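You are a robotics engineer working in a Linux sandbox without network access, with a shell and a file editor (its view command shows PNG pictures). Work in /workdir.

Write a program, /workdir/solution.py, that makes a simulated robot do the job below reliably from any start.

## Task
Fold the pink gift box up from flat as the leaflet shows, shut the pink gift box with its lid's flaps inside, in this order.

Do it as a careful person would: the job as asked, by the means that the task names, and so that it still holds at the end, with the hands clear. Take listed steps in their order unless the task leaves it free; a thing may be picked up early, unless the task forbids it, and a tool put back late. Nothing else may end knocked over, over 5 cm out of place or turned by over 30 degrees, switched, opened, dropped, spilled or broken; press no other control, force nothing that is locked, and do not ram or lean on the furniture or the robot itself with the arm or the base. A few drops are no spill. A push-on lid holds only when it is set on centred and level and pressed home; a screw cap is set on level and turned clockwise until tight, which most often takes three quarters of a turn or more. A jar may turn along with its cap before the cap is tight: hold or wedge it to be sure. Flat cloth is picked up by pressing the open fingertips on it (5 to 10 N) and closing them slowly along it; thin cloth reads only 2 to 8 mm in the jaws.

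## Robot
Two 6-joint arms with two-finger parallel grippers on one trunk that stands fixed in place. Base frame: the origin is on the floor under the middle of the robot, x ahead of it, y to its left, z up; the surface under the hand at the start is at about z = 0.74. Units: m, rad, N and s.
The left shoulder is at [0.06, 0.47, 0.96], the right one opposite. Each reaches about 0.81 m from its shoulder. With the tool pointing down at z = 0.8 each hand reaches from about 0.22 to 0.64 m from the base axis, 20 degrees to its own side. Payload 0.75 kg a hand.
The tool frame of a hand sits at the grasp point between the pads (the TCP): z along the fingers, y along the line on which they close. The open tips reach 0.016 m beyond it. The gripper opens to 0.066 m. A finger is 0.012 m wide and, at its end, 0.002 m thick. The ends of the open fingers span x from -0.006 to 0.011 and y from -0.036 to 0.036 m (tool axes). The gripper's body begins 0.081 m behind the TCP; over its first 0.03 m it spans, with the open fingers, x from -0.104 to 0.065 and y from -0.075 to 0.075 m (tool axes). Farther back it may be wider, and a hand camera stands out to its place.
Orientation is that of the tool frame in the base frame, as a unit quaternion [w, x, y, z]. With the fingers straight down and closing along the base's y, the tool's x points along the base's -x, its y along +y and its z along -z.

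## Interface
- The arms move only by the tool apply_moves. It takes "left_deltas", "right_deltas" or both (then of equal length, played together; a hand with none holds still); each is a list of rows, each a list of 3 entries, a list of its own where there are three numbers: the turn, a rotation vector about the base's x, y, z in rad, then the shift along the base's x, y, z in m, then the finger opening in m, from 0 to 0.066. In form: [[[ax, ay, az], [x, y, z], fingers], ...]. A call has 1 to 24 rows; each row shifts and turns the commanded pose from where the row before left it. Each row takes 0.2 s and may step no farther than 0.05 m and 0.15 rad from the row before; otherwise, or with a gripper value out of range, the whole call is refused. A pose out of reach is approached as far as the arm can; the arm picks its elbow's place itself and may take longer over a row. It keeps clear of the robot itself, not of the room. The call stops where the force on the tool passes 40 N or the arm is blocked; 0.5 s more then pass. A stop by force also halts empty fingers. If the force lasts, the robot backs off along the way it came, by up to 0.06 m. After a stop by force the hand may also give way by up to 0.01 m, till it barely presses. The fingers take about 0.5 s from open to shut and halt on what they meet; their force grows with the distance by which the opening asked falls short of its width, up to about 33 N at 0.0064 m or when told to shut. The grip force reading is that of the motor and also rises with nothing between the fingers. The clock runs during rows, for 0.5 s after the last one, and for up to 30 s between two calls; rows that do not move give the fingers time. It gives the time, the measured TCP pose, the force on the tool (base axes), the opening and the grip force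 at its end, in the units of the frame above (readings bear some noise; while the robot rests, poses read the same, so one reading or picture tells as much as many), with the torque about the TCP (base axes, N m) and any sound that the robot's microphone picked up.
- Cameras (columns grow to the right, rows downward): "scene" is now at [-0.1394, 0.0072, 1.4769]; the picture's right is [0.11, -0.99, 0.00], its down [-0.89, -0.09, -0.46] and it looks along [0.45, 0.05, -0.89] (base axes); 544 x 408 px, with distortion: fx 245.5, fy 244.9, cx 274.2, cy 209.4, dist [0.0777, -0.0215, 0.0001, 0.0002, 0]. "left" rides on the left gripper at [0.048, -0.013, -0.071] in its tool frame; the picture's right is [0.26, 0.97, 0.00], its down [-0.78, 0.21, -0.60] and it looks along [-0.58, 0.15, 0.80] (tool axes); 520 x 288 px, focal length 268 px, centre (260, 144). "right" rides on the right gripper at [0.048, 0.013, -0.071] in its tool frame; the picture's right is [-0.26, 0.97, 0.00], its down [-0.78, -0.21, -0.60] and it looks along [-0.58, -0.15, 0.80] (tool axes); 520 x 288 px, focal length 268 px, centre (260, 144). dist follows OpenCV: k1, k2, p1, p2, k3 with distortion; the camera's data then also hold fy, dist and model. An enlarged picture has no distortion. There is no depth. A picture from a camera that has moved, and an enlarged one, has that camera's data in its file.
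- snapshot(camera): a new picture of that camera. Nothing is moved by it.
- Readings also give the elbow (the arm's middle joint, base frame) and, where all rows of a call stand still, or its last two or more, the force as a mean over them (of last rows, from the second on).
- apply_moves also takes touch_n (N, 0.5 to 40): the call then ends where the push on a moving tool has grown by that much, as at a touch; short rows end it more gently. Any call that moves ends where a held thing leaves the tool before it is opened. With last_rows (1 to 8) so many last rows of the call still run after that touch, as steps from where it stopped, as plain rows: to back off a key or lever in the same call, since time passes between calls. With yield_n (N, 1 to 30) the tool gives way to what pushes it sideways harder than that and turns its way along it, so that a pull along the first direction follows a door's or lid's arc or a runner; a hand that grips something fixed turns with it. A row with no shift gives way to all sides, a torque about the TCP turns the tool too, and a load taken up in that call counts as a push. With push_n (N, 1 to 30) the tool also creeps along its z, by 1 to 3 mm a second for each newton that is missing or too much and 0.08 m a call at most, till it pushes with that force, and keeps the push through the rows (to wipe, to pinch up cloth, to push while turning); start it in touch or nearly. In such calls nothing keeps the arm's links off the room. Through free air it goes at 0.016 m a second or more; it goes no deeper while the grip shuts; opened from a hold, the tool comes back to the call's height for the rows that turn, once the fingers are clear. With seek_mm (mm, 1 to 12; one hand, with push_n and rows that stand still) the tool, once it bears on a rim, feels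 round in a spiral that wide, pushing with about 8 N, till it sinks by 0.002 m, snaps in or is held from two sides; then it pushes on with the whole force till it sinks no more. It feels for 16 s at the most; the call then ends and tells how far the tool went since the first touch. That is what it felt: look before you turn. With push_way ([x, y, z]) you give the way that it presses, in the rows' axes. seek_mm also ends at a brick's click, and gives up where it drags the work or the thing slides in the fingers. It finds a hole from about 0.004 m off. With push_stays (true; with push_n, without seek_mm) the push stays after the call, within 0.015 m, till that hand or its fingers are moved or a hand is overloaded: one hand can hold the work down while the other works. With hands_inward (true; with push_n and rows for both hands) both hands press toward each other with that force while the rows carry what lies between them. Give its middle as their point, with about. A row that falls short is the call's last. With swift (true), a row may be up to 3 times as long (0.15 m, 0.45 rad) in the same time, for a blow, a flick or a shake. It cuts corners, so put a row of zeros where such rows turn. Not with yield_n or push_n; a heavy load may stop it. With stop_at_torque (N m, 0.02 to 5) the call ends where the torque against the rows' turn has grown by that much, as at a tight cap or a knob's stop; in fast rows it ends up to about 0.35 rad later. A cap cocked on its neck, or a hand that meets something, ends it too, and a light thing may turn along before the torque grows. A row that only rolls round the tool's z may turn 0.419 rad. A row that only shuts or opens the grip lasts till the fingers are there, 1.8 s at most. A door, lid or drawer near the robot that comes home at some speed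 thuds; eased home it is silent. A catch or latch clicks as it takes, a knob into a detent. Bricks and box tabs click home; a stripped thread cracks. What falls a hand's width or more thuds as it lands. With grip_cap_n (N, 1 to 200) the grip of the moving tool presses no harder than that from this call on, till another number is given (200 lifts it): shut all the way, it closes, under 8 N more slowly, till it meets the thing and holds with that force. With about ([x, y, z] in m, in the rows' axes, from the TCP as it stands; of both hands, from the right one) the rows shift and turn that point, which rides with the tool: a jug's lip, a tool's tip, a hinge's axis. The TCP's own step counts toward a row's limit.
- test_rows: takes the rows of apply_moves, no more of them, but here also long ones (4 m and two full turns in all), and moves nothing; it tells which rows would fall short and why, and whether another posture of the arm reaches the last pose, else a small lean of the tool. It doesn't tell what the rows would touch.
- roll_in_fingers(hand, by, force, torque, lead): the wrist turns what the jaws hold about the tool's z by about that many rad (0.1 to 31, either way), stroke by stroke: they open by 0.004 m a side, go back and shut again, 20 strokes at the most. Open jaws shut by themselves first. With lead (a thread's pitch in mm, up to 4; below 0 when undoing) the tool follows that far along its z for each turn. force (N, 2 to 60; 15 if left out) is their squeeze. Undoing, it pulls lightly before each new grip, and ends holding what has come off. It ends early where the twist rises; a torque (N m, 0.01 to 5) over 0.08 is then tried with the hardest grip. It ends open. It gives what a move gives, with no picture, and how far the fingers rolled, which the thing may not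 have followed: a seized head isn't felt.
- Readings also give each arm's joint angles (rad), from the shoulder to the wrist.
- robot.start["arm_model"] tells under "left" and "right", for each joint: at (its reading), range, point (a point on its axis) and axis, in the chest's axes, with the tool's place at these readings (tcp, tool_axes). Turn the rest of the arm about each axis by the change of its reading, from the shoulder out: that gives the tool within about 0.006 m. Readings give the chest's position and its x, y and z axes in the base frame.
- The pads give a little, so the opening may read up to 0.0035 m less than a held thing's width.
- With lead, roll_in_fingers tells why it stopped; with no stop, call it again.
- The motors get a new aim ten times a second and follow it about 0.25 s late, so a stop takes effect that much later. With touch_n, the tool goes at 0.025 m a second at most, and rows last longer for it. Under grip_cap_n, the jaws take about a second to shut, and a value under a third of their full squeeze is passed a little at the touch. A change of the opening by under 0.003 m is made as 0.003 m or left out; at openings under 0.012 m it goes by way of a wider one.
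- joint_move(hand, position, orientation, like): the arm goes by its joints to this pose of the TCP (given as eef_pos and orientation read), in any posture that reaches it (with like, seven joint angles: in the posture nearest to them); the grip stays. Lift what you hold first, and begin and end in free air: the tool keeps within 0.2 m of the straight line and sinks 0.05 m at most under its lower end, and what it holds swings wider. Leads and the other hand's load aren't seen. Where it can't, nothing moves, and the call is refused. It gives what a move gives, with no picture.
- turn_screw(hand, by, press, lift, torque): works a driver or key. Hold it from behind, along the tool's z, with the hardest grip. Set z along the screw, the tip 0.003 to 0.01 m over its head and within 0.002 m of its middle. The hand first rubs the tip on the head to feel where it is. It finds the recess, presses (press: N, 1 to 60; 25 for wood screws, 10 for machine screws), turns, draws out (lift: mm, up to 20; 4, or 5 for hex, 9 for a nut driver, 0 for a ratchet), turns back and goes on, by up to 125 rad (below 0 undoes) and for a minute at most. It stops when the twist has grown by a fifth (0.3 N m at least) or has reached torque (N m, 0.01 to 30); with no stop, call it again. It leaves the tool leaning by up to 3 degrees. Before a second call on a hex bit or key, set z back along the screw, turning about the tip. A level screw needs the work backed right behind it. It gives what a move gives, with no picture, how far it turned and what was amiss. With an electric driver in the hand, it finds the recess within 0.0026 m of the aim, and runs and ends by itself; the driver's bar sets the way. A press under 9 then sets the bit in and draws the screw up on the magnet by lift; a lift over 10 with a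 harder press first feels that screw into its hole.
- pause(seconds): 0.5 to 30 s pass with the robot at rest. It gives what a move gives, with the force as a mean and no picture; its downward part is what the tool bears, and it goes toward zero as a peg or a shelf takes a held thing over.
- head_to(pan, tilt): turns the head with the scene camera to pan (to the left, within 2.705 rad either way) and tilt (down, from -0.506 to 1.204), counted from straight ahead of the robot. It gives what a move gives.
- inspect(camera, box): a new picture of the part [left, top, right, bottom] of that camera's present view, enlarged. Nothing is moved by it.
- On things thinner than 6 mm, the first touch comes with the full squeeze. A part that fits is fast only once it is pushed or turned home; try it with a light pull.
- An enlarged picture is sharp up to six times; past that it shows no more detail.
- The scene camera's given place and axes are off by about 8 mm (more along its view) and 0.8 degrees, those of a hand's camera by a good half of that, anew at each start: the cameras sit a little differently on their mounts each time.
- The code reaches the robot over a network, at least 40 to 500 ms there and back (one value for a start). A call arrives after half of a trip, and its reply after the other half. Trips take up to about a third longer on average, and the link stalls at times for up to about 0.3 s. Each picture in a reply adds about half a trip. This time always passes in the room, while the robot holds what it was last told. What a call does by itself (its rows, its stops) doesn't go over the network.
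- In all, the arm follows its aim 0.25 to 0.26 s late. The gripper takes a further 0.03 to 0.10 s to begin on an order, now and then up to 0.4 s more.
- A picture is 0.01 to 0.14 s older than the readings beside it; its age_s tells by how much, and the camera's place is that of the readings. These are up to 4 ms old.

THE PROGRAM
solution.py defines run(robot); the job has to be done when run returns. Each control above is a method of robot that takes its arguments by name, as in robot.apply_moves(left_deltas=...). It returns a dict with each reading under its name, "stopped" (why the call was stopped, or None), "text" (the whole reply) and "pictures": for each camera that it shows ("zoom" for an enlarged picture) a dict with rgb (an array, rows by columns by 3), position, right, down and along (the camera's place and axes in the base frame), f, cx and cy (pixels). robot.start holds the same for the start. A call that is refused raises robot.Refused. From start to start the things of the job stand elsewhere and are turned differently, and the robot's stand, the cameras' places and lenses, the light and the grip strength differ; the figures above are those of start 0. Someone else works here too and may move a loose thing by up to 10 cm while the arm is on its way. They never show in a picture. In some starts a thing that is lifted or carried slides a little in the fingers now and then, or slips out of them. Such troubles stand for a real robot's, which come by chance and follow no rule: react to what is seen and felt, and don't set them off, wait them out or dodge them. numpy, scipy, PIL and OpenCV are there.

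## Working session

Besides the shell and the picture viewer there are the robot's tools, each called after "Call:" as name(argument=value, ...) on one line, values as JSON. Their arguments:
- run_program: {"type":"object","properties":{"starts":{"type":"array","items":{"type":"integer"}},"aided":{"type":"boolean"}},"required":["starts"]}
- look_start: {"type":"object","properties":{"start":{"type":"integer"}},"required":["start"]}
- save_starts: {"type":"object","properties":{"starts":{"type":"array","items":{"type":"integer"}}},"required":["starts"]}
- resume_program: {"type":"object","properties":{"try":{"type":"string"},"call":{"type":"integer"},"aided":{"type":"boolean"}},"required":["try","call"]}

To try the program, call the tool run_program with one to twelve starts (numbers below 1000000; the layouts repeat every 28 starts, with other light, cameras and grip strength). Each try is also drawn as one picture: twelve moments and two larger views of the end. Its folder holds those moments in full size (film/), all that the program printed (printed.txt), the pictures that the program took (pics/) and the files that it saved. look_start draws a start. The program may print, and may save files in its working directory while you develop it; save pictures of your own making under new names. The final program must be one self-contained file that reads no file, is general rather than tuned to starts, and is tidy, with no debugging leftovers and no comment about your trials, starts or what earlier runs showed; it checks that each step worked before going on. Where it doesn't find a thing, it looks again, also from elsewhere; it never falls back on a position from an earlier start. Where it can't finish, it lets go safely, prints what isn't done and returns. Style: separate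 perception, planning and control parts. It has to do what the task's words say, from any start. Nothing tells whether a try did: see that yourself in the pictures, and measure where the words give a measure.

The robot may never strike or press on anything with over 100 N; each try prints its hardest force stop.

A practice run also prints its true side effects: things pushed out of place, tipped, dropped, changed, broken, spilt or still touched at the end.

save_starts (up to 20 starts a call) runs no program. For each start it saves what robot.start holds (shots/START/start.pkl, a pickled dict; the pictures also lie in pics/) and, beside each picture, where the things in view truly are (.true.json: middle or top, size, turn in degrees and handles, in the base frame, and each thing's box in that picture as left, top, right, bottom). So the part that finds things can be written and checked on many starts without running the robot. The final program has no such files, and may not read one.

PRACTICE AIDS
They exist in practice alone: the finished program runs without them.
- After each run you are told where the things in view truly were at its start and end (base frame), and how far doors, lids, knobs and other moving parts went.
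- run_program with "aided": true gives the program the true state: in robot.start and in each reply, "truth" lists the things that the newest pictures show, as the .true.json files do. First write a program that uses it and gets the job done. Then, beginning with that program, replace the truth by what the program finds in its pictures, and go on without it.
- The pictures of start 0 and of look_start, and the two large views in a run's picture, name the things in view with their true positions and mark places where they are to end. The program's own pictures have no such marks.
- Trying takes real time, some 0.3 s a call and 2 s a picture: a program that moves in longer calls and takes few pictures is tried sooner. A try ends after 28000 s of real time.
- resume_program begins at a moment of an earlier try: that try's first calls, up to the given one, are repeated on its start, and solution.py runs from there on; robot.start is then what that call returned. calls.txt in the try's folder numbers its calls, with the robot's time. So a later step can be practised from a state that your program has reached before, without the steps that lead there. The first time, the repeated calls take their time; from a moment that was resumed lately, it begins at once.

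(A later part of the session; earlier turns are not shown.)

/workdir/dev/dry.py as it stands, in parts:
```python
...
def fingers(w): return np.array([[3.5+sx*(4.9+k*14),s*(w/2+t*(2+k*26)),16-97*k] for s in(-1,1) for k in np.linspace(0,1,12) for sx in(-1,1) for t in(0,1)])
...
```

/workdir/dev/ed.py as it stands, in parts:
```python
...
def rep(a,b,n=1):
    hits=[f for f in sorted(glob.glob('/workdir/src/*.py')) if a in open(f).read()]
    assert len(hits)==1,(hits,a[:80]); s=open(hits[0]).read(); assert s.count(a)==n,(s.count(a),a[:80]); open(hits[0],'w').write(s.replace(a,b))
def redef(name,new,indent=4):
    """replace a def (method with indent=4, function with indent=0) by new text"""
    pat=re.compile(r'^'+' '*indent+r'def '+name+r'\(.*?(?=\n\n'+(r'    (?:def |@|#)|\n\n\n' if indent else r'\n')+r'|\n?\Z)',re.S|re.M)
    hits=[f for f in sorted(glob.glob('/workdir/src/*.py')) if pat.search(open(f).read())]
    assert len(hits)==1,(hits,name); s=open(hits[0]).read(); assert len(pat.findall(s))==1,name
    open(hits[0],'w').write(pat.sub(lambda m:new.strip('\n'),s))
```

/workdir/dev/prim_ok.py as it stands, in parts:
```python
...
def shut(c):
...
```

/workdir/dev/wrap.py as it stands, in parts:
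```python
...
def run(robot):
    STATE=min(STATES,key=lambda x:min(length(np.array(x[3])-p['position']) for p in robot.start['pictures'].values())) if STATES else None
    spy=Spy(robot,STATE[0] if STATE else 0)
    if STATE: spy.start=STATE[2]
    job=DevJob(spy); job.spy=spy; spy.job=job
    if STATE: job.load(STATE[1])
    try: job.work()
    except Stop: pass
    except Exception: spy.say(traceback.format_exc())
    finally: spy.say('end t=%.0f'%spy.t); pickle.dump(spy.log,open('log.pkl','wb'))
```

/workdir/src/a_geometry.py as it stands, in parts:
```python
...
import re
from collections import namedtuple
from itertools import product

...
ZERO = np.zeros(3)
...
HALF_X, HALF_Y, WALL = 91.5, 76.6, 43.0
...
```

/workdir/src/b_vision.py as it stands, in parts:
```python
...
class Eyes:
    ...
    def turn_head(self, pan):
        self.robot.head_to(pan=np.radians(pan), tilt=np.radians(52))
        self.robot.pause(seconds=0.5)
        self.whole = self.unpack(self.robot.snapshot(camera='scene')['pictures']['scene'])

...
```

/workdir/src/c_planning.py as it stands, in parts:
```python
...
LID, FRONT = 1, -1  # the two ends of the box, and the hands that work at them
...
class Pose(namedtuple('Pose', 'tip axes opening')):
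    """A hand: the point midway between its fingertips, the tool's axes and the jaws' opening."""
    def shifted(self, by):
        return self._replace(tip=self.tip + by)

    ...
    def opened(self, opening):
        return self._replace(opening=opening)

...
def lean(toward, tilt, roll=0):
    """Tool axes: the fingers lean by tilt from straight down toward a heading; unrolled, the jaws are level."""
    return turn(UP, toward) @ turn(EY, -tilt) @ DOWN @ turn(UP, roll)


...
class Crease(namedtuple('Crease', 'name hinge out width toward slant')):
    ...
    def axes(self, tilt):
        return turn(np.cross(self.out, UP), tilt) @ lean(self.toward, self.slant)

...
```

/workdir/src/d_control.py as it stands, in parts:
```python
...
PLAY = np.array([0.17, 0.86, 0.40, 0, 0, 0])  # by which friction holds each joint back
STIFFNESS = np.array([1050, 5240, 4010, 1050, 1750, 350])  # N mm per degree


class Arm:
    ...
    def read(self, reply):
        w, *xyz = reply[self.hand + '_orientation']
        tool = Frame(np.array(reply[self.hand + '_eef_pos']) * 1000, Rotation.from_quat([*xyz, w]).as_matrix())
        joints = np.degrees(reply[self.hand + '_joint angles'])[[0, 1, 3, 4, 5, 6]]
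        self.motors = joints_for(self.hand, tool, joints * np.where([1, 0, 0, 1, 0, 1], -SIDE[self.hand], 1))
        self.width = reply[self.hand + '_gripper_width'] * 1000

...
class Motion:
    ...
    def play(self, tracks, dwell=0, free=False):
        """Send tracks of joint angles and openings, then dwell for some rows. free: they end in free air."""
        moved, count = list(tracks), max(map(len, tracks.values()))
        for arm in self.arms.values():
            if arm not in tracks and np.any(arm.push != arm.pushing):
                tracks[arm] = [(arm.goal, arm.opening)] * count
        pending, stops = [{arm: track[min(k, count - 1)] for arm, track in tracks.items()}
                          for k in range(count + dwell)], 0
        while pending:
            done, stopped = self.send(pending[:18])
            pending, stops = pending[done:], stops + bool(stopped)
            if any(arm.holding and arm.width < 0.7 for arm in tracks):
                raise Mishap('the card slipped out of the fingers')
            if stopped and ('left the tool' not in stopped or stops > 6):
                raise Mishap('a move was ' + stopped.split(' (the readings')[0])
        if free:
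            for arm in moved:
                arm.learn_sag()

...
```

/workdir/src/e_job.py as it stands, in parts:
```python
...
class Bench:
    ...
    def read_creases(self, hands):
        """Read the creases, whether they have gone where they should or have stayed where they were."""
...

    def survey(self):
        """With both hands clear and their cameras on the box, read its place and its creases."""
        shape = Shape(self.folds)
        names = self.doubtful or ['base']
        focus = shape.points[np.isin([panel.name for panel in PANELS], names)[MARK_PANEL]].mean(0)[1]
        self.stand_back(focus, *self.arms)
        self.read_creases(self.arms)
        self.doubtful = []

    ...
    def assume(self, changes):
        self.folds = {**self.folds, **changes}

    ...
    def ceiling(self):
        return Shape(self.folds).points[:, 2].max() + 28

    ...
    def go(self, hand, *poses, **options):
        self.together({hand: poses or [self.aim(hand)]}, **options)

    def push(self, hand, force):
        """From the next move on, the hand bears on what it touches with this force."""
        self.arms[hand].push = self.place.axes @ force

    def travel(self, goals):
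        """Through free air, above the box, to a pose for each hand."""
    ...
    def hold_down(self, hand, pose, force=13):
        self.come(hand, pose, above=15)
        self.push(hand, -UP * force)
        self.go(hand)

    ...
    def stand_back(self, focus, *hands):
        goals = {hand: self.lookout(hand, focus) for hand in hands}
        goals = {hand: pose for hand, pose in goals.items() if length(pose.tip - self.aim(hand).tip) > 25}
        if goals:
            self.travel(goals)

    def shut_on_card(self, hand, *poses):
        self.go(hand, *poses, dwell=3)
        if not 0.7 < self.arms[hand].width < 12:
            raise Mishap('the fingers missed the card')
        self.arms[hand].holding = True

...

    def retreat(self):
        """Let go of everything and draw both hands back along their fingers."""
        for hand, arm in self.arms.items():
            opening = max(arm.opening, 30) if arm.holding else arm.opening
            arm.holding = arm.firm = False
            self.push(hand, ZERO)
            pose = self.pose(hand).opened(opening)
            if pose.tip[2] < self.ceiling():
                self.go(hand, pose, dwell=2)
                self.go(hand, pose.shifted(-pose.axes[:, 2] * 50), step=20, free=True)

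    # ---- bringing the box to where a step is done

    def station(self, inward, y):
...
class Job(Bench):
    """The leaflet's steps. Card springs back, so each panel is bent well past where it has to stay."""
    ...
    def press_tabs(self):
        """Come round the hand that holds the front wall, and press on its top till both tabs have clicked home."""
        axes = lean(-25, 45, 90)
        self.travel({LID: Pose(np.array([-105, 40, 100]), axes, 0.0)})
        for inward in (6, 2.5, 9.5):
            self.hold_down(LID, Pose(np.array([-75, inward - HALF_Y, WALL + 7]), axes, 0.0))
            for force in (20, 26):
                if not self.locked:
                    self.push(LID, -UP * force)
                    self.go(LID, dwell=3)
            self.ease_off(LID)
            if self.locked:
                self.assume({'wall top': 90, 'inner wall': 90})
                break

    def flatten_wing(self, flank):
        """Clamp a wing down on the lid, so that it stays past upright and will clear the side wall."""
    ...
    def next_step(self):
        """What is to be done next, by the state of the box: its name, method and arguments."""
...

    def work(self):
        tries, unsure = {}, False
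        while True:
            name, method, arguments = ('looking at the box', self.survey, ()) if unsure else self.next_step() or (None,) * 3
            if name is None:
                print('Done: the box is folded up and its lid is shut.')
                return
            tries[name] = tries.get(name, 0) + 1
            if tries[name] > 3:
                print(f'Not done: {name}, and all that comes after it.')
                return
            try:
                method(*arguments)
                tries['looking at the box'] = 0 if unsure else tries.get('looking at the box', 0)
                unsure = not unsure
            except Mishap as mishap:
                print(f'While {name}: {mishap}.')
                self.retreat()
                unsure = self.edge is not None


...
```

```bash
cd /workdir && cat src/b_vision.py; cat dev/dry.py
```

```text
# ======================================================================== perception

Picture = namedtuple('Picture', 'rgb focal centre camera')
Outline = namedtuple('Outline', 'marks pixels inward weight')
Sighting = namedtuple('Sighting', 'place folds matched share')

MARKS = np.vstack([panel.marks for panel in PANELS])
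MARK_WAYS = np.vstack([panel.ways for panel in PANELS])
MARK_PANEL = np.concatenate([[k] * len(panel.marks) for k, panel in enumerate(PANELS)])


def disc(radius):
    return cv2.getStructuringElement(cv2.MORPH_ELLIPSE, (2 * radius + 1, 2 * radius + 1))


def sample(image, pixels, order=1):
    return map_coordinates(image, [pixels[..., 1], pixels[..., 0]], order=order, mode='nearest')


def largest_patch(mask):
    """The pixels of the largest connected patch of a mask."""
    count, labels, stats, _ = cv2.connectedComponentsWithStats(mask.astype(np.uint8))
    if count < 2:
        raise Mishap('a picture does not show what it should')
    return np.argwhere(labels == 1 + stats[1:, cv2.CC_STAT_AREA].argmax())[:, ::-1]


def project(picture, points, camera=None):
    seen = (camera or picture.camera).inverse()(points)
    return picture.centre + picture.focal * seen[..., :2] / np.maximum(seen[..., 2:], 1)


class View:
    """A picture, sorted into pink card, the table's red rim and the robot's dark body."""

    def __init__(self, picture):
        rgb, self.focal, self.centre, self.camera = picture
        rgb = cv2.GaussianBlur(rgb.astype(np.float32), (0, 0), 0.7)
        self.grey = rgb.mean(2)
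        red, blue = ((rgb[..., k] - rgb[..., 1]) / (self.grey + 10) for k in (0, 2))
        self.rim = (red > 0.5) & (blue < 0.02)
        off_rim = cv2.dilate(self.rim.astype(np.uint8), disc(2)) == 0
        sure = (red > 0.17) & off_rim & (self.grey > 60)
        level = np.percentile(red[sure], 30) if sure.sum() > 300 else 0.27
        self.card = np.clip((red - level) / 0.26 + 1.04, 0, 1) * off_rim
        dark = (self.grey < 0.5 * np.percentile(self.grey, 85)) & (self.card < 0.7) & (red > level - 0.42)
        body = cv2.morphologyEx((dark & off_rim).astype(np.uint8), cv2.MORPH_OPEN, disc(4))
        hidden = cv2.dilate(cv2.morphologyEx(body, cv2.MORPH_CLOSE, disc(5)), disc(4))
        hidden[[0, 1, -2, -1]] = hidden[:, [0, 1, -2, -1]] = 1
        self.hidden = hidden.astype(np.float32)

    def rays(self, pixels):
        flat = (pixels - self.centre) / self.focal
        return np.c_[flat, np.ones(len(flat))] @ self.camera.axes.T

    def on_level(self, pixels, z):
        rays = self.rays(pixels)
        return self.camera.origin + rays * ((z - self.camera.origin[2]) / rays[:, 2:])


class Shape:
    """The modelled box with given crease angles, in its own axes."""

    def __init__(self, folds):
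        self.frames = unfold(folds)
        axes = np.array([self.frames[panel.name].axes for panel in PANELS])[MARK_PANEL]
        origins = np.array([self.frames[panel.name].origin for panel in PANELS])[MARK_PANEL]
        self.points = np.einsum('nij,nj->ni', axes, MARKS) + origins
        self.ways = np.einsum('nij,nj->ni', axes, MARK_WAYS)

    def cast(self, eye, rays):
        """For each ray: whether it first meets a pink face (cut edges are grey), and how far off."""
        depth, pink = np.full(len(rays), np.inf), np.zeros(len(rays), bool)
        for panel in PANELS:
            frame = self.frames[panel.name]
            planes = panel.planes @ frame.axes.T
            rate = planes @ rays.T + 1e-12
            reach = (panel.offsets - planes @ (eye - frame.origin))[:, None] / rate
            entries = np.where(rate < 0, reach, -np.inf)
            entry = entries.max(0)
            hit = (entry < np.where(rate > 0, reach, np.inf).min(0)) & (entry > 0) & (entry < depth)
            depth[hit], pink[hit] = entry[hit], panel.pink[entries[:, hit].argmax(0)]
        return pink, depth

    def outline(self, view, place, with_hidden=False):
        """The borders of pink that the view should show of the box at this place."""
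        points = place(self.points)
        pixels, depth = project(view, points), view.camera.inverse()(points)[:, 2]
        marks = np.flatnonzero((depth > 30) & (with_hidden | (sample(view.hidden, pixels) < 0.5)))
        pixels = pixels[marks]
        along = project(view, place(self.points + self.ways)[marks]) - pixels
        scale = np.linalg.norm(along, axis=1) + 1e-9
        across = along[:, ::-1] * [-1, 1] / scale[:, None]
        rays = view.rays(np.vstack([pixels + 1.2 * across, pixels - 1.2 * across])) @ place.axes
        pink, far = (v.reshape(2, -1) for v in self.cast(place.inverse()(view.camera.origin), rays))
        keep = (pink[0] != pink[1]) & (far.min(0) > depth[marks] - 6)
        inward = across * np.where(pink[0], 1, -1)[:, None]
        marks, pixels, inward, spacing = marks[keep], pixels[keep], inward[keep], 5 * scale[keep]
        off, beside = (np.abs(pixels @ way.T - (pixels * way).sum(1)) for way in (inward, inward[:, ::-1] * [-1, 1]))
        twins = ((off < 2) & (beside < spacing / 2) & (inward @ inward.T > 0.9)).sum(1)
        return Outline(marks, pixels, inward, np.minimum(spacing / 6, 1.5) / np.maximum(twins, 1))


def border_offsets(view, edge, reach):
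    """How far inward of each modelled border the nearest seen one lies (inf where none does)."""
    steps = np.arange(-reach - 2, reach + 3)
    probes = edge.pixels[:, None] + steps[:, None] * edge.inward[:, None]
    card = sample(view.card, probes)
    before, after = card[:, :-1], card[:, 1:]
    crossing = (before < 0.6) & (after >= 0.6) & (sample(view.hidden, probes)[:, 1:] < 0.5)
    where = np.where(crossing, steps[:-1] + (0.6 - before) / np.maximum(after - before, 1e-6), np.inf)
    nearest = where[np.arange(len(where)), np.abs(where).argmin(1)]
    return np.where(np.abs(nearest) <= reach, nearest, np.inf)


def seen_borders(view, place, shape, reach):
    """The modelled borders that have a seen one within reach, moved onto it."""
    edge = shape.outline(view, place)
    offsets = border_offsets(view, edge, reach)
    found = np.isfinite(offsets)
    marks, pixels, inward, weight = (column[found] for column in edge)
    return Outline(marks, pixels + inward * offsets[found, None], inward, weight)


def agreement(views, places, folds):
    """Borders that the pictures bear out, less those that they lack."""
    shape, total = Shape(folds), 0.0
    for view, place in zip(views, places):
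        edge = shape.outline(view, place)
        total += edge.weight @ (np.exp(-(border_offsets(view, edge, 6) / 3.5) ** 2) - 0.4)
    return total


def borne_out(views, places, folds):
    """For each panel: how much of its outline the views bear out, and how much of it they should show."""
    shape, matched, expected = Shape(folds), 0, 0
    for view, place in zip(views, places):
        edge = shape.outline(view, place)
        found = np.isfinite(border_offsets(view, edge, 2))
        matched += np.bincount(MARK_PANEL[edge.marks], edge.weight * found, len(PANELS))
        expected += np.bincount(MARK_PANEL[edge.marks], edge.weight, len(PANELS))
    return matched, expected


def sighting(views, places, folds):
    matched, expected = (part.sum() for part in borne_out(views, places, folds))
    return Sighting(places[0], folds, matched, (matched + 0.1) / (expected + 1))


def settle(views, borders, model, x, reach):
    """One robust least-squares step of a model toward seen borders.

    The model maps x, whose entries count in expected errors, to the box's place as each view has
    it and to the crease angles.
    """
    def misses(at):
        places, folds = model(at)
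        points = Shape(folds).points
        return np.concatenate([((project(view, place(points[seen.marks])) - seen.pixels) * seen.inward).sum(1)
                               for view, place, seen in zip(views, places, borders)])

    unit, miss = np.eye(len(x)), misses(x)
    slope = np.array([(misses(x + 1e-3 * way) - miss) * 1e3 for way in unit]).T
    step, soft = np.zeros(len(x)), float(reach)
    for _ in range(6):
        weight = np.concatenate([seen.weight for seen in borders]) / (1 + ((miss + slope @ step) / soft) ** 2) ** 2 / 6
        step = -np.linalg.solve(slope.T * weight @ slope + unit, slope.T @ (weight * miss) + x)
        soft = max(soft / 1.6, reach / 4, 1.2)
    return x + step


def align(views, model, x, reaches):
    """Fit a model (see settle) to the views, pairing borders over ever shorter reaches."""
    for reach in reaches:
        places, folds = model(x)
        shape = Shape(folds)
        x = settle(views, [seen_borders(view, place, shape, reach) for view, place in zip(views, places)],
                   model, x, reach)
    return x


def nudge(x, shift, swing):
    return Frame(x[:3] * shift, from_vector(x[3:6] * swing))


def refine(views, place, folds, doubt, reaches=(8, 5, 3, 3)):
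    """Fit the box's place on the table and its creases, each as far as it is in doubt.

    The first view's camera is trusted; the others may be turned a little.
    """
    def model(x):
        moved = place @ Frame.level((x[0] * 8, x[1] * 8, 0), x[2] * 3)
        bent = {name: folds[name] + doubt[name] * dx for name, dx in zip(doubt, x[3:])}
        turns = x[3 + len(doubt):].reshape(-1, 3)
        return [moved] + [view.camera @ Frame(ZERO, from_vector(0.4 * dx)) @ view.camera.inverse() @ moved
                          for view, dx in zip(views[1:], turns)], {**folds, **bent}

    return model(align(views, model, np.zeros(len(doubt) + 3 * len(views)), reaches))


def search(view, place, folds, span, swing, grain):
    """The place on a grid round the given one where the box's outline fits the view best."""
    shape, pixel = Shape(folds), length(view.camera.origin - place.origin) / view.focal
    edge = shape.outline(view, place, with_hidden=True)
    points, probe = shape.points[edge.marks[::2]], edge.inward[::2] * 0.6 * grain / pixel
    card = cv2.GaussianBlur(view.card, (0, 0), 0.5 * grain / pixel)
    steps = np.arange(-span, span + 1, grain)
    shifts = np.array([(x, y, 0) for x in steps for y in steps])
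    best = []
    for yaw in np.arange(-swing, swing + 0.1, grain / 3):
        turned = place @ Frame.about(EY * 60, UP, yaw)
        pixels = project(view, turned(points) + shifts[:, None])
        contrast = sample(card, pixels + probe, 0) - sample(card, pixels - probe, 0)
        scores = (contrast * (1 - sample(view.hidden, pixels, 0))).sum(1)
        best.append((scores.max(), Frame(turned.origin + shifts[scores.argmax()], turned.axes)))
    return max(best, key=lambda option: option[0])[1]


def locate(view, place, folds, anywhere=False):
    """Find a box of known shape in one view, close to a place or anywhere round it."""
    if anywhere:
        place = search(view, place, folds, 144, 48, 12)
    return sighting([view], *refine([view], search(view, place, folds, 21, 6, 3), folds, {}))


def fit_blank(view, place, reaches):
    """The flat blank's place as a view has it whose camera is not yet calibrated."""
    pivot = Frame(view.camera(UP * 120))

    def model(x):
        return [pivot @ nudge(x, 10, 3) @ pivot.inverse() @ place], FLAT

    return sighting([view], *model(align([view], model, np.zeros(6), reaches)))


def find_blank(view):
    """The flat blank, whichever way round it lies."""
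    patch = largest_patch(cv2.morphologyEx((view.card > 0.6).astype(np.uint8), cv2.MORPH_CLOSE, disc(1)))
    middle = view.on_level(patch, TABLE_Z).mean(0)
    places = [search(view, Frame.level(middle, yaw) @ Frame(-EY * 55), FLAT, 72, 48, 9) for yaw in (0, 90, 180, 270)]
    places = [place if place.axes[0, 0] > 0 else place @ Frame(ZERO, np.diag([-1, 1, 1])) for place in places]
    return max((fit_blank(view, place, (12, 8, 5, 3, 3))._replace(place=place) for place in places),
               key=lambda seen: seen.matched)


def seek(views, places, folds, names, margin):
    """Try these creases over their whole range; they change only where that fits better by the margin."""
    angles = np.arange(-4.0, 125, 4) if len(names) == 1 else np.arange(0.0, 110, 9)
    options = [{**folds, **dict(zip(names, option))} for option in product(angles, repeat=len(names))]
    scores = [agreement(views, places, option) for option in options]
    return options[np.argmax(scores)] if max(scores) > agreement(views, places, folds) + margin else folds


def read_creases(views, place, folds, doubtful):
    """Fit place and creases to several views, seeking the doubtful creases and any that are not where they were."""
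    doubt = {name: 5 if name in doubtful else 2.5 for name in folds if name != 'base' and 'tab' not in name}
    places, _ = refine(views, place, folds, {})
    chained = [(panel.parent, panel.name) for panel in PANELS if {panel.parent, panel.name} <= set(doubtful)]
    for names in chained + 2 * [(name,) for name in doubtful]:
        folds = seek(views, places, folds, names, 3)
    for panel, matched, expected in zip(PANELS, *borne_out(views, places, folds)):
        if panel.name in doubt and matched < 0.4 * expected - 2:
            folds = seek(views, places, folds, [panel.name], 0.4 * expected + 2)
    return sighting(views, *refine(views, places[0], folds, doubt))


def table_edge(view, z):
    """How far ahead of the robot the table begins, from the upper border of its red rim."""
    rim = cv2.morphologyEx(view.rim.astype(np.uint8), cv2.MORPH_OPEN, np.ones((3, 9), np.uint8))
    columns = np.flatnonzero(rim.any(0))
    if len(columns) < 40:
        raise Mishap("the table's edge is not in sight")
    return float(np.median(view.on_level(np.c_[columns, rim.argmax(0)[columns] - 0.5], z)[:, 0]))


def fingertip_corners(views, hand):
    """The four corners of the open fingertips, in the pictures of that hand's own camera."""
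    grey = np.percentile([view.grey for view in views], 85, axis=0)
    zoom, width = 3, grey.shape[1]
    grey = cv2.resize(grey, None, fx=zoom, fy=zoom, interpolation=cv2.INTER_CUBIC)[:, ::SIDE[hand]]
    corners = []
    for (left, right, top, bottom), ways in (((110, 225, 20, 135), ((1, -1), (1, 0.3))),
                                             ((300, 410, 65, 175), ((0, -1), (-1, -0.1)))):
        part = grey[zoom * top:zoom * bottom, zoom * left:zoom * right]
        dark = part < 0.55 * np.percentile(part, 10) + 0.45 * np.percentile(part, 65)
        finger = largest_patch(cv2.morphologyEx(dark.astype(np.uint8), cv2.MORPH_OPEN, disc(2)))
        corners += [(finger[np.argsort(finger @ way)[-5:]].mean(0) - 1) / zoom + (left, top) for way in ways]
    return np.array(corners) if hand == LEFT else np.array(corners) * [-1, 1] + [width - 1, 0]


def camera_shift(hand, views, tool):
    """How far a hand's camera truly sits from its stated place, in its own axes.

    tool: the tool frame when the first of the views was taken.
    """
    seen = fingertip_corners(views, hand)
    corners = tool([(x, side * SIDE[hand] * y, TIP[2]) for side in (-1, 1)
                    for x, y in ((TIP[0] + TIP_HALF_WIDTH, OPEN / 2 + 0.4), (TIP[0] - TIP_HALF_WIDTH, OPEN / 2))])

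    def misses(shift):
        return np.r_[(project(views[0], corners, views[0].camera @ Frame(shift)) - seen).ravel(), shift / 6]

    return Frame(least_squares(misses, ZERO, loss='soft_l1').x)


Calibration = namedtuple('Calibration', 'place offsets mounts head share')
JOINT_DOUBT = np.array([0.7, 0.5, 0.5, 2.5, 2.5, 2.5])


def calibrate(scene, shots, place):
    """Fit the joints' offsets and the cameras' mounts to views of the flat blank.

    shots: for each hand, a list of its camera's view and the joint angles read with it.
    """
    shape, views, borders, shifts = Shape(FLAT), [scene], [], {}
    for hand in HANDS:
        shifts[hand] = camera_shift(hand, [view for view, _ in shots[hand]], tool_frame(hand, shots[hand][0][1]))
        views += [view for view, _ in shots[hand]]
    for view in views:
        own = fit_blank(view, place, (45, 35, 25, 18, 12, 8, 5, 3, 3))
        seen = seen_borders(view, own.place, shape, 2)
        borders.append(seen._replace(weight=seen.weight * own.share ** 3))

    def state(x):
        return Calibration(place @ Frame.level(x[:3] * (20, 20, 1), x[3] * 2),
                           dict(zip(HANDS, x[4:16].reshape(2, 6) * JOINT_DOUBT)),
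                           {hand: shifts[hand] @ nudge(dx, 0.5, 0.5) for hand, dx in zip(HANDS, x[16:28].reshape(2, 6))},
                           nudge(x[28:], 10, 1), None)

    def model(x):
        true = state(x)
        cameras = [scene.camera @ true.head] + [
            hand_camera(hand, view.camera, joints, true.offsets[hand], true.mounts[hand])
            for hand in HANDS for view, joints in shots[hand]]
        return [view.camera @ camera.inverse() @ true.place for view, camera in zip(views, cameras)], FLAT

    x = np.zeros(34)
    for reach in (60, 20, 8, 4):
        x = settle(views, borders, model, x, reach)
    x = align(views, model, x, (8, 4))
    return state(x)._replace(share=sighting(views, *model(x)).share)


def hand_camera(hand, stated, joints, offsets, mount):
    """Where a hand's camera truly is, given where the joints' readings put it."""
    return tool_frame(hand, joints + offsets) @ tool_frame(hand, joints).inverse() @ stated @ mount


class Eyes:
    """Takes pictures and gives them the cameras' true places, as far as these are known."""

    def __init__(self, robot):
        self.robot, self.head, self.mounts = robot, Frame(), dict.fromkeys(HANDS, Frame())
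        self.whole = None

    @staticmethod
    def unpack(picture):
        axes = Rotation.from_matrix(np.c_[picture['right'], picture['down'], picture['along']]).as_matrix()
        return Picture(picture['rgb'], picture['f'], np.array([picture['cx'], picture['cy']]) - 0.5,
                       Frame(np.array(picture['position']) * 1000, axes))

    def turn_head(self, pan):
        self.robot.head_to(pan=np.radians(pan), tilt=np.radians(52))
        self.robot.pause(seconds=0.5)
        self.whole = self.unpack(self.robot.snapshot(camera='scene')['pictures']['scene'])

    def scene(self, middle, half_width):
        """An enlarged view of the head's camera round a point."""
        size = np.array(self.whole.rgb.shape[1::-1])
        half = np.array([1, 0.75]) * self.whole.focal * half_width / self.whole.camera.inverse()(middle)[2]
        centre = np.clip(project(self.whole, middle), half, size - half)
        box = [int(round(v)) for v in (*(centre - half), *(centre + half))]
        picture = self.unpack(self.robot.inspect(camera='scene', box=box)['pictures']['zoom'])
        return View(picture._replace(camera=picture.camera @ self.head))

    def box(self, place, folds, margin=55):
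        """A view of the head's camera that takes in the whole box."""
        points = place(Shape(folds).points)
        low, high = points.min(0), points.max(0)
        return self.scene((low + high) / 2, max(high[1] - low[1], 250) / 2 + margin)

    def hand(self, arm):
        picture = self.unpack(self.robot.snapshot(camera=arm.hand)['pictures'][arm.hand])
        return View(picture._replace(
            camera=hand_camera(arm.hand, picture.camera, arm.motors, arm.offsets, self.mounts[arm.hand])))
"""kinematic dry run of src with ideal outcomes: python3 dev/dry.py [x y yaw handedness]"""
exec(open('/workdir/dev/w.py').read())
from scipy.spatial import cKDTree
def cloud(lo,hi,d=12):
    g=np.stack(np.meshgrid(*[np.linspace(a,b,max(2,int((b-a)/d)+1)) for a,b in zip(lo,hi)]),-1).reshape(-1,3); return g[((g==lo)|(g==hi)).any(1)]
PARTS=dict(rail=cloud((-22,-75,-111),(22,75,-81)),d405=cloud((-104,-22,-125),(-22,22,-81)),cam=cloud((22,-28,-110),(65,28,-66)),wrist=cloud((-32,-32,-235),(32,32,-111)))
BODY=np.vstack(list(PARTS.values())); PN=[k for k,v in PARTS.items() for _ in v]+['finger']*200
def fingers(w): return np.array([[3.5+sx*(4.9+k*14),s*(w/2+t*(2+k*26)),16-97*k] for s in(-1,1) for k in np.linspace(0,1,12) for sx in(-1,1) for t in(0,1)])
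class Fake:
    Refused=ValueError
    def __init__(s):
        s.start=start(0)[0]; s.q={h:rjoints(s.start,h) for h in HANDS}; s.w=dict.fromkeys(HANDS,66.); s.t=s.n=0; s.worst={}; s.job=None
    def note(s,k,v,x=''): s.worst[k]=min(s.worst.get(k,(1e9,)),(round(float(v)),s.where+x))
    def apply_moves(s,**k):
        f=sys._getframe(1); names=[]
        while f: names.append((f.f_code.co_name,f.f_lineno,f.f_code.co_filename)); f=f.f_back
        s.where='/'.join([f'{a}:{b}' for a,b,c in names if 'e_job' in c and a not in('go','together','work')][:3]).replace('grip_from_above','gfa'); s.n+=1; N=len(next(iter(k.values()))); assert N<=24; s.t+=0.7+0.2*N
        for i in range(N):
            for h in HANDS:
                if h+'_deltas' in k:
                    t,d,w=k[h+'_deltas'][i]; assert length(t)<=0.15 and length(d)<=0.05 and 0<=w<=0.066
                    T=tool_frame(h,s.q[h]); q=joints_for(h,Frame(T.origin+np.array(d)*1000,from_vector(np.degrees(t))@T.axes),s.q[h]); s.note('jump',-np.abs(q-s.q[h]).max()); s.q[h]=q; s.w[h]=w*1000
                    s.note('q1',69-q[1]); s.note('q2',q[2]); s.note('q4',q[4])
            T={h:tool_frame(h,s.q[h]) for h in HANDS}; P={h:T[h](np.vstack([BODY,fingers(s.w[h])])) for h in HANDS}
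            if length(T[LEFT].origin-T[RIGHT].origin)<330: d,j=cKDTree(P[LEFT]).query(P[RIGHT]); m=d.argmin(); s.note('hands',d[m],f'[{PN[j[m]]},{PN[m]},{i+1}/{N}]')
            for h in HANDS:
                B=T[h](BODY); m=B[:,0]>305
                if m.any(): s.note('table',B[m,2].min()-740)
                if h+'_deltas' in k: Q=s.job.place(Shape(s.job.folds).points); d=cKDTree(Q).query(P[h] if 'travel' in s.where and s.job.arms[LID].aim.tip[2]>0 else B)[0]; s.note('box',d.min() if 'travel' in s.where or not s.job.motion.arms[h].holding else 99,f'[{h[0]}{PN[d.argmin()]}]')
                s.note('plate',np.hypot(np.maximum(P[h][:,0]-180,0),np.maximum(P[h][:,2]-830,0)).min()); s.note('leaflet',(600+0.5*(P[h][:,2]-740)-P[h][:,0]).min())
        r=dict(text='click click' if 'press_tabs' in s.where and 'hold_down' not in s.where and 'travel' not in s.where else '',stopped=None)
        for h in HANDS:
            T=tool_frame(h,s.q[h]); q=Rotation.from_matrix(T.axes).as_quat(); j=np.zeros(7); j[[0,1,3,4,5,6]]=np.radians(s.q[h])*([-1,1,1,-1,1,-1] if h==LEFT else 1)
            r.update({h+'_eef_pos':T.origin/1000,h+'_orientation':[q[3],*q[:3]],h+'_joint angles':j,h+'_gripper_width':max(s.w[h],2)/1000})
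        return r
PLAY*=0; STIFFNESS=STIFFNESS*1e6
A=[float(x) for x in sys.argv[1:]] or [480,-45,10,1]
LIM=dict(jump=-16,q1=2,q2=27,q4=17,hands=22,table=14,box=16,plate=15,leaflet=5)
class Dry(Job):
    def track(s): pass
    def read_creases(s,h): pass
    def calibrate(s):
        s.place=Frame.level((A[0],A[1],740),A[2])@Frame(ZERO,np.diag([1,A[3],1])); s.edge=319
        s.motion.swing({arm: Pose(np.array([370, SIDE[hand] * 330, TABLE_Z + 200]), DOWN, OPEN) for hand, arm in s.motion.arms.items()})
        for hand, arm in s.motion.arms.items():
            aside = arm.aim
            for pose in calibration_poses(hand): s.motion.swing({arm: pose})
            s.motion.swing({arm: aside}); s.arms[SIDE[hand]*s.place.handedness]=arm
    def next_step(s):
        w={k:v for k,v in R.worst.items() if v[0]<LIM[k]}
        if w: print(getattr(s,'name',''),'|',*[f'{k}={v[0]}@{v[1]}' for k,v in w.items()])
        R.worst={}; st=super().next_step(); s.name=st and st[0]; return st
    def retreat(s):
        import traceback; print([f'{f.name}:{f.lineno}' for f in traceback.extract_tb(sys.exc_info()[2]) if 'e_job' in f.filename],{h:q.round() for h,q in R.q.items()}); sys.exit()
R=Fake(); J=Dry(R); R.job=J; J.work(); print('calls',R.n,'t %.0f'%R.t)
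```

```bash
cd /workdir && cat dev/ed.py && python3 - <<'E'
exec(open('/workdir/dev/ed.py').read())
rep('''        axes = lean(-25, 45, 90)
        self.travel({LID: Pose(np.array([-105, 40, 100]), axes, 0.0)})
        for inward in (6, 2.5, 9.5):
            self.hold_down(LID, Pose(np.array([-75, inward - HALF_Y, WALL + 7]), axes, 0.0))
''','''        aside = Pose(np.array([-105, 40, 100]), lean(-25, 45, 90), 0.0)
        self.travel({LID: aside})
        for inward in (6, 2.5, 9.5):
            self.hold_down(LID, aside._replace(tip=np.array([-75, inward - HALF_Y, WALL + 7])))
''')
rep('''                self.assume({'wall top': 90, 'inner wall': 90})
                break
''','''                self.assume({'wall top': 90, 'inner wall': 90})
                break
        self.travel({LID: aside})
''')
E
python3 dev/dry.py; python3 dev/dry.py 480 45 -10 -1
```

```text
import glob,re
def rep(a,b,n=1):
    hits=[f for f in sorted(glob.glob('/workdir/src/*.py')) if a in open(f).read()]
    assert len(hits)==1,(hits,a[:80]); s=open(hits[0]).read(); assert s.count(a)==n,(s.count(a),a[:80]); open(hits[0],'w').write(s.replace(a,b))
def redef(name,new,indent=4):
    """replace a def (method with indent=4, function with indent=0) by new text"""
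    pat=re.compile(r'^'+' '*indent+r'def '+name+r'\(.*?(?=\n\n'+(r'    (?:def |@|#)|\n\n\n' if indent else r'\n')+r'|\n?\Z)',re.S|re.M)
    hits=[f for f in sorted(glob.glob('/workdir/src/*.py')) if pat.search(open(f).read())]
    assert len(hits)==1,(hits,name); s=open(hits[0]).read(); assert len(pat.findall(s))==1,name
    open(hits[0],'w').write(pat.sub(lambda m:new.strip('\n'),s))
rolling the front wall in | box=2@travel:144/come:148/bend_front_over:412[lfinger]
raising the wings | q4=15@come:151/take:301/start_pair:336
raising the far wing | hands=18@shut_on_card:177/take:307/fold_up:354[d405,cam,1/9]
raising the back wall | hands=19@travel:144/come:148/gfa:192[d405,d405,11/14]
shutting the lid | box=15@come:151/gfa:192/carry:264[lcam]
Done: the box is folded up and its lid is shut.
calls 382 t 794
rolling the front wall in | box=2@travel:144/come:148/bend_front_over:412[rfinger]
raising the wings | q4=15@come:151/take:301/start_pair:336
raising the far wing | hands=18@shut_on_card:177/take:307/fold_up:354[cam,d405,1/9]
raising the back wall | hands=19@travel:144/come:148/gfa:192[d405,d405,11/14]
shutting the lid | box=15@come:151/gfa:192/carry:264[rcam]
Done: the box is folded up and its lid is shut.
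calls 382 t 794
```

```bash
cd /workdir && dev/mk watch=rolling until=1 from=64:0:265,64:2:265,64:5:263,64:6:265,64:8:264,64:3:305,64:4:303 && echo ok
```

```text
ok
```

Call:
resume_program(try="064_start2", call=265, aided=true)

```text
start 2: the program ran to its end; ended at 552 s after 60 calls; force stops 0; side effects: none; picture: runs/071_start2/film.png
truly, at the start (base frame, m): pink gift box middle [0.483, -0.078, 0.741], turned -177.0 degrees; pink gift box right lid wing middle [0.39, -0.278, 0.741], turned to 0.0 degrees (shut 90.0, open 0.0); pink gift box lid middle [0.493, -0.269, 0.741], turned to 0.0 degrees (shut 90.0, open 0.0); pink gift box right back ear middle [0.375, -0.182, 0.741], turned to 0.0 degrees (shut 90.0, open 0.0); pink gift box lid flap middle [0.498, -0.358, 0.741], turned to 0.0 degrees (shut 90.0, open 0.0); pink gift box back wall middle [0.488, -0.176, 0.741], turned to -0.0 degrees (shut 90.0, open 0.0); pink gift box right side middle [0.37, -0.084, 0.741], turned to 0.0 degrees (shut 90.0, open 0.0); pink gift box left lid wing middle [0.596, -0.267, 0.741], turned to 0.0 degrees (shut 90.0, open 0.0); pink gift box left back ear middle [0.601, -0.17, 0.741], turned to 0.0 degrees (shut 90.0, open 0.0); pink gift box right front ear middle [0.364, 0.016, 0.741], turned to -0.0 degrees (shut 90.0, open 0.0); pink gift box left side middle [0.596, -0.072, 0.741], turned to 0.0 degrees (shut 90.0, open 0.0); pink gift box inner wall middle [0.475, 0.069, 0.741], turned to 0.0 degrees (shut 90.0, open 0.0); pink gift box wall top middle [0.476, 0.045, 0.741], turned to -0.0 degrees (shut 90.0, open 0.0); pink gift box front wall middle [0.477, 0.02, 0.741], turned to -0.0 degrees (shut 90.0, open 0.0); leaflet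 middle [0.725, -0.051, 0.873], turned -85.0 degrees; pink gift box left front ear middle [0.59, 0.028, 0.741], turned to -0.0 degrees (shut 90.0, open 0.0)
truly, at the end (base frame, m): pink gift box middle [0.42, 0.037, 0.741], turned 179.0 degrees; pink gift box lid middle [0.415, -0.154, 0.742], turned to -0.2 degrees (shut 90.0, open 0.0); pink gift box right lid wing middle [0.312, -0.155, 0.742], turned to 0.3 degrees (shut 90.0, open 0.0); pink gift box lid flap middle [0.413, -0.243, 0.742], turned to 0.4 degrees (shut 90.0, open 0.0); pink gift box right back ear middle [0.35, -0.037, 0.763], turned to 84.5 degrees (shut 90.0, open 0.0); pink gift box back wall middle [0.417, -0.061, 0.742], turned to 0.2 degrees (shut 90.0, open 0.0); pink gift box left back ear middle [0.486, -0.041, 0.763], turned to 82.3 degrees (shut 90.0, open 0.0); pink gift box left lid wing middle [0.519, -0.159, 0.742], turned to 1.1 degrees (shut 90.0, open 0.0); pink gift box right side middle [0.328, 0.039, 0.763], turned to 88.7 degrees (shut 90.0, open 0.0); pink gift box wall top middle [0.421, 0.111, 0.785], turned to 80.1 degrees (shut 90.0, open 0.0); pink gift box right front ear middle [0.356, 0.112, 0.764], turned to 89.5 degrees (shut 90.0, open 0.0); pink gift box front wall middle [0.421, 0.114, 0.763], turned to 89.4 degrees (shut 90.0, open 0.0); pink gift box inner wall middle [0.421, 0.107, 0.765], turned to 98.8 degrees (shut 90.0, open 0.0); blue vent cap middle [0.495, 0.51, 0.748], turned -90.0 degrees; pink gift box left side middle [0.512, 0.035, 0.763], turned to 88.7 degrees (shut 90.0, open 0.0); parts block middle [0.53, 0.61, 0.763], turned -90.0 degrees
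truly, parts that move: pink gift box right lid wing turns from 90 (shut) to 0 (open) degrees: 0 at the start, 0 to 0.3 on the way, 0.3 at the end; pink gift box lid turns from 90 (shut) to 0 (open) degrees: 0 at the start, -0.3 to 0.1 on the way, -0.2 at the end; pink gift box right back ear turns from 90 (shut) to 0 (open) degrees: 0 at the start, 0 to 84.7 on the way, 84.5 at the end; pink gift box lid flap turns from 90 (shut) to 0 (open) degrees: 0 at the start, 0 to 0.5 on the way, 0.4 at the end; pink gift box back wall turns from 90 (shut) to 0 (open) degrees: -0 at the start, -1 to 0.3 on the way, 0.2 at the end; pink gift box right side turns from 90 (shut) to 0 (open) degrees: 0 at the start, 0 to 90.7 on the way, 88.7 at the end; pink gift box left lid wing turns from 90 (shut) to 0 (open) degrees: 0 at the start, 0 to 1.2 on the way, 1.1 at the end; pink gift box left back ear turns from 90 (shut) to 0 (open) degrees: 0 at the start, 0 to 82.4 on the way, 82.3 at the end
```

```bash
cd /workdir && dev/o
```

```text
#### runs/071_start2
265 == rolling the front wall in t=0
271   . shut_o 416 43 -0 NBE=85 NS=90 NFE=87 FW=42 FBE=82 FS=71 FFE=80 L[-93 30 21]e[-1 -3 2]w2
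277   . bend_f 412 41 -2 NBE=85 NS=90 NFE=90 FW=91 WT=7 FBE=82 IW=5 FS=70 FFE=92 L[-97 29 21]e[-7 -3 2]w2 F[ 14 -96 66]e[2 0 1]w54
279   . bend_f 414 38 -3 NBE=85 NS=90 NFE=110 FW=92 WT=64 FBE=82 IW=13 FS=79 FFE=116 L[-96 30 21]e[-5 -1 2]w2 F[ 16 -68 43]e[ 4 -1 2]w55
281   . bend_f 416 39 -2 NBE=85 NS=90 NFE=100 FW=91 WT=65 FBE=82 IW=12 FS=79 FFE=116 L[-93 31 22]e[-3 -1 2]w2 F[ 17 -69 43]e[ 5 -1 2]w55
290   . shut_o 418 39 -2 NBE=85 NS=86 NFE=94 FW=90 WT=72 FBE=82 IW=11 FS=90 FFE=90 L[93 31 22]e[ 1 -2 3]w2 F[ 15 -74 40]e[ 5 -3 -0]w55
292   . roll_f 415 39 -3 NBE=85 NS=87 NFE=94 FW=90 WT=74 FBE=82 IW=10 FS=92 FFE=90 L[89 33 22]e[-1 -0 3]w2 F[ 14 -74 39]e[ 4 -3 -1]w55
295   . roll_f 416 40 -2 NBE=85 NS=91 NFE=93 FW=91 WT=99 FBE=82 IW=15 FS=92 FFE=90 L[92 31 25]e[-0 -2 5]w2 F[ 13 -59 23]e[ 1 3 -3]w49
297   . roll_f 416 39 -2 NBE=85 NS=91 NFE=91 FW=91 WT=99 FBE=82 IW=35 FS=92 FFE=90 L[93 31 25]e[ 1 -1 6]w2 F[ 13 -61 17]e[ 1 1 -2]w37
299   . roll_f 418 36 -1 NBE=85 NS=90 NFE=90 FW=90 WT=98 FBE=82 IW=58 FS=92 FFE=90 L[95 33 25]e[3 0 6]w2 F[ 14 -65 14]e[2 4 2]w23
301   . pinch 416 40 -2 NBE=85 NS=90 NFE=90 FW=88 WT=94 FBE=82 IW=66 FS=92 FFE=90 L[93 30 26]e[ 0 -2 6]w2 F[ 13 -69 15]e[1 4 3]w21
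303   . pinch off 10.8 z 3.21 tilt 3 417 39 -2 L[93 30 29]e[ 1 -3 9]w2 F[ 14 -73 15]e[ 2 0 -1]w13
305   . pinch off 6.3 z 2.84 tilt 2 421 36 -2 L[97 33 29]e[ 5 0 10]w2 F[ 18 -73 18]e[6 1 3]w9
307   . pinch off 6.4 z 3.03 tilt 2 420 37 -2 L[96 32 30]e[ 4 -1 10]w2 F[ 16 -74 18]e[ 4 -0 3]w8
309   . pinch off 6.4 z 3.01 tilt 2 420 38 -2 L[96 32 30]e[ 4 -1 11]w2 F[ 17 -74 18]e[ 5 -1 3]w9
314  track 420 38 -1.9 tilt 2 ERR 4 -1 1.4
317 !! heard: click, click
325  seen 420 37 -1.3   NBE=84 NS=89 NFE=90 FW=89 WT=80(saw 90) FBE=82 IW=99(saw 90) FS=89 FFE=90
325 end t=551
```

```bash
cd /workdir && python3 - <<'E'
exec(open('/workdir/dev/ed.py').read())
redef('retreat','''
    def retreat(self):
        """Let go of everything and draw both hands back along their fingers."""
        for hand, arm in self.arms.items():
            arm.holding = arm.firm = False
            self.push(hand, ZERO)
        for hand, arm in self.arms.items():
            pose = self.pose(hand).opened(max(arm.opening, 30 * (arm.width > EMPTY)))
            if pose.tip[2] < self.ceiling():
                with suppress(Mishap):
                    self.go(hand, pose, dwell=2)
                    self.go(hand, pose.shifted(-pose.axes[:, 2] * 50), step=20, free=True)
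''')
rep("if not 0.7 < self.arms[hand].width < 12:","if not EMPTY < self.arms[hand].width < 12:")
rep("arm.holding and arm.width < 0.7 for","arm.holding and arm.width < EMPTY for")
rep("STIFFNESS = np.array([1050, 5240, 4010, 1050, 1750, 350])  # N mm per degree\n","STIFFNESS = np.array([1050, 5240, 4010, 1050, 1750, 350])  # N mm per degree\nEMPTY = 0.7  # jaws that read less hold nothing\n")
rep("from collections import namedtuple\n","from collections import Counter, namedtuple\nfrom contextlib import suppress\n")
s=open('/workdir/src/e_job.py').read()
s=s[:s.index("    def work(self):")]+'''    def attempt(self, name, method, arguments):
        try:
            method(*arguments)
        except Mishap as mishap:
            print(f'While {name}: {mishap}.')
            self.retreat()
            return False
        return True

    def check(self):
        """Read the state of the box; where that fails, look again from elsewhere."""
        return any(self.attempt('looking at the box', self.survey, (pan,)) for pan in (None, 15, -15, 0))

    def work(self):
        """Do one step after another, each a few times at most; gives the name of the one that is left undone."""
        tries = Counter()
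        while (step := self.next_step()) is not None:
            name = step[0]
            tries[name] += 1
            if tries[name] > 4:
                return name
            self.attempt(*step)
            if self.edge is not None and not self.check():
                return name
        return None


def run(robot):
    undone = Job(robot).work()
    if undone:
        print(f'Not done: {undone}, and all that comes after it.')
    else:
        print('Done: the box is folded up and its lid is shut.')
'''
open('/workdir/src/e_job.py','w').write(s)
rep('''    def survey(self):
        """With both hands clear and their cameras on the box, read its place and its creases."""
''','''    def survey(self, pan=None):
        """With both hands clear and their cameras on the box, read its place and its creases."""
''')
rep('''        self.stand_back(focus, *self.arms)
        self.read_creases(self.arms)
''','''        if pan is not None:
            self.eyes.turn_head(pan)
            focus += 4 * pan
        self.stand_back(focus, *self.arms)
        self.read_creases(self.arms)
''')
E
sed -i 's/^    try: job.work()/    try: spy.say("UNDONE", job.work())/' dev/wrap.py
python3 --version; python3 dev/dry.py | tail -2; dev/mk watch=setting,shutting
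```

```text
Python 3.13.15
shutting the lid | box=15@come:154/gfa:195/carry:268[lcam]
calls 382 t 794
```

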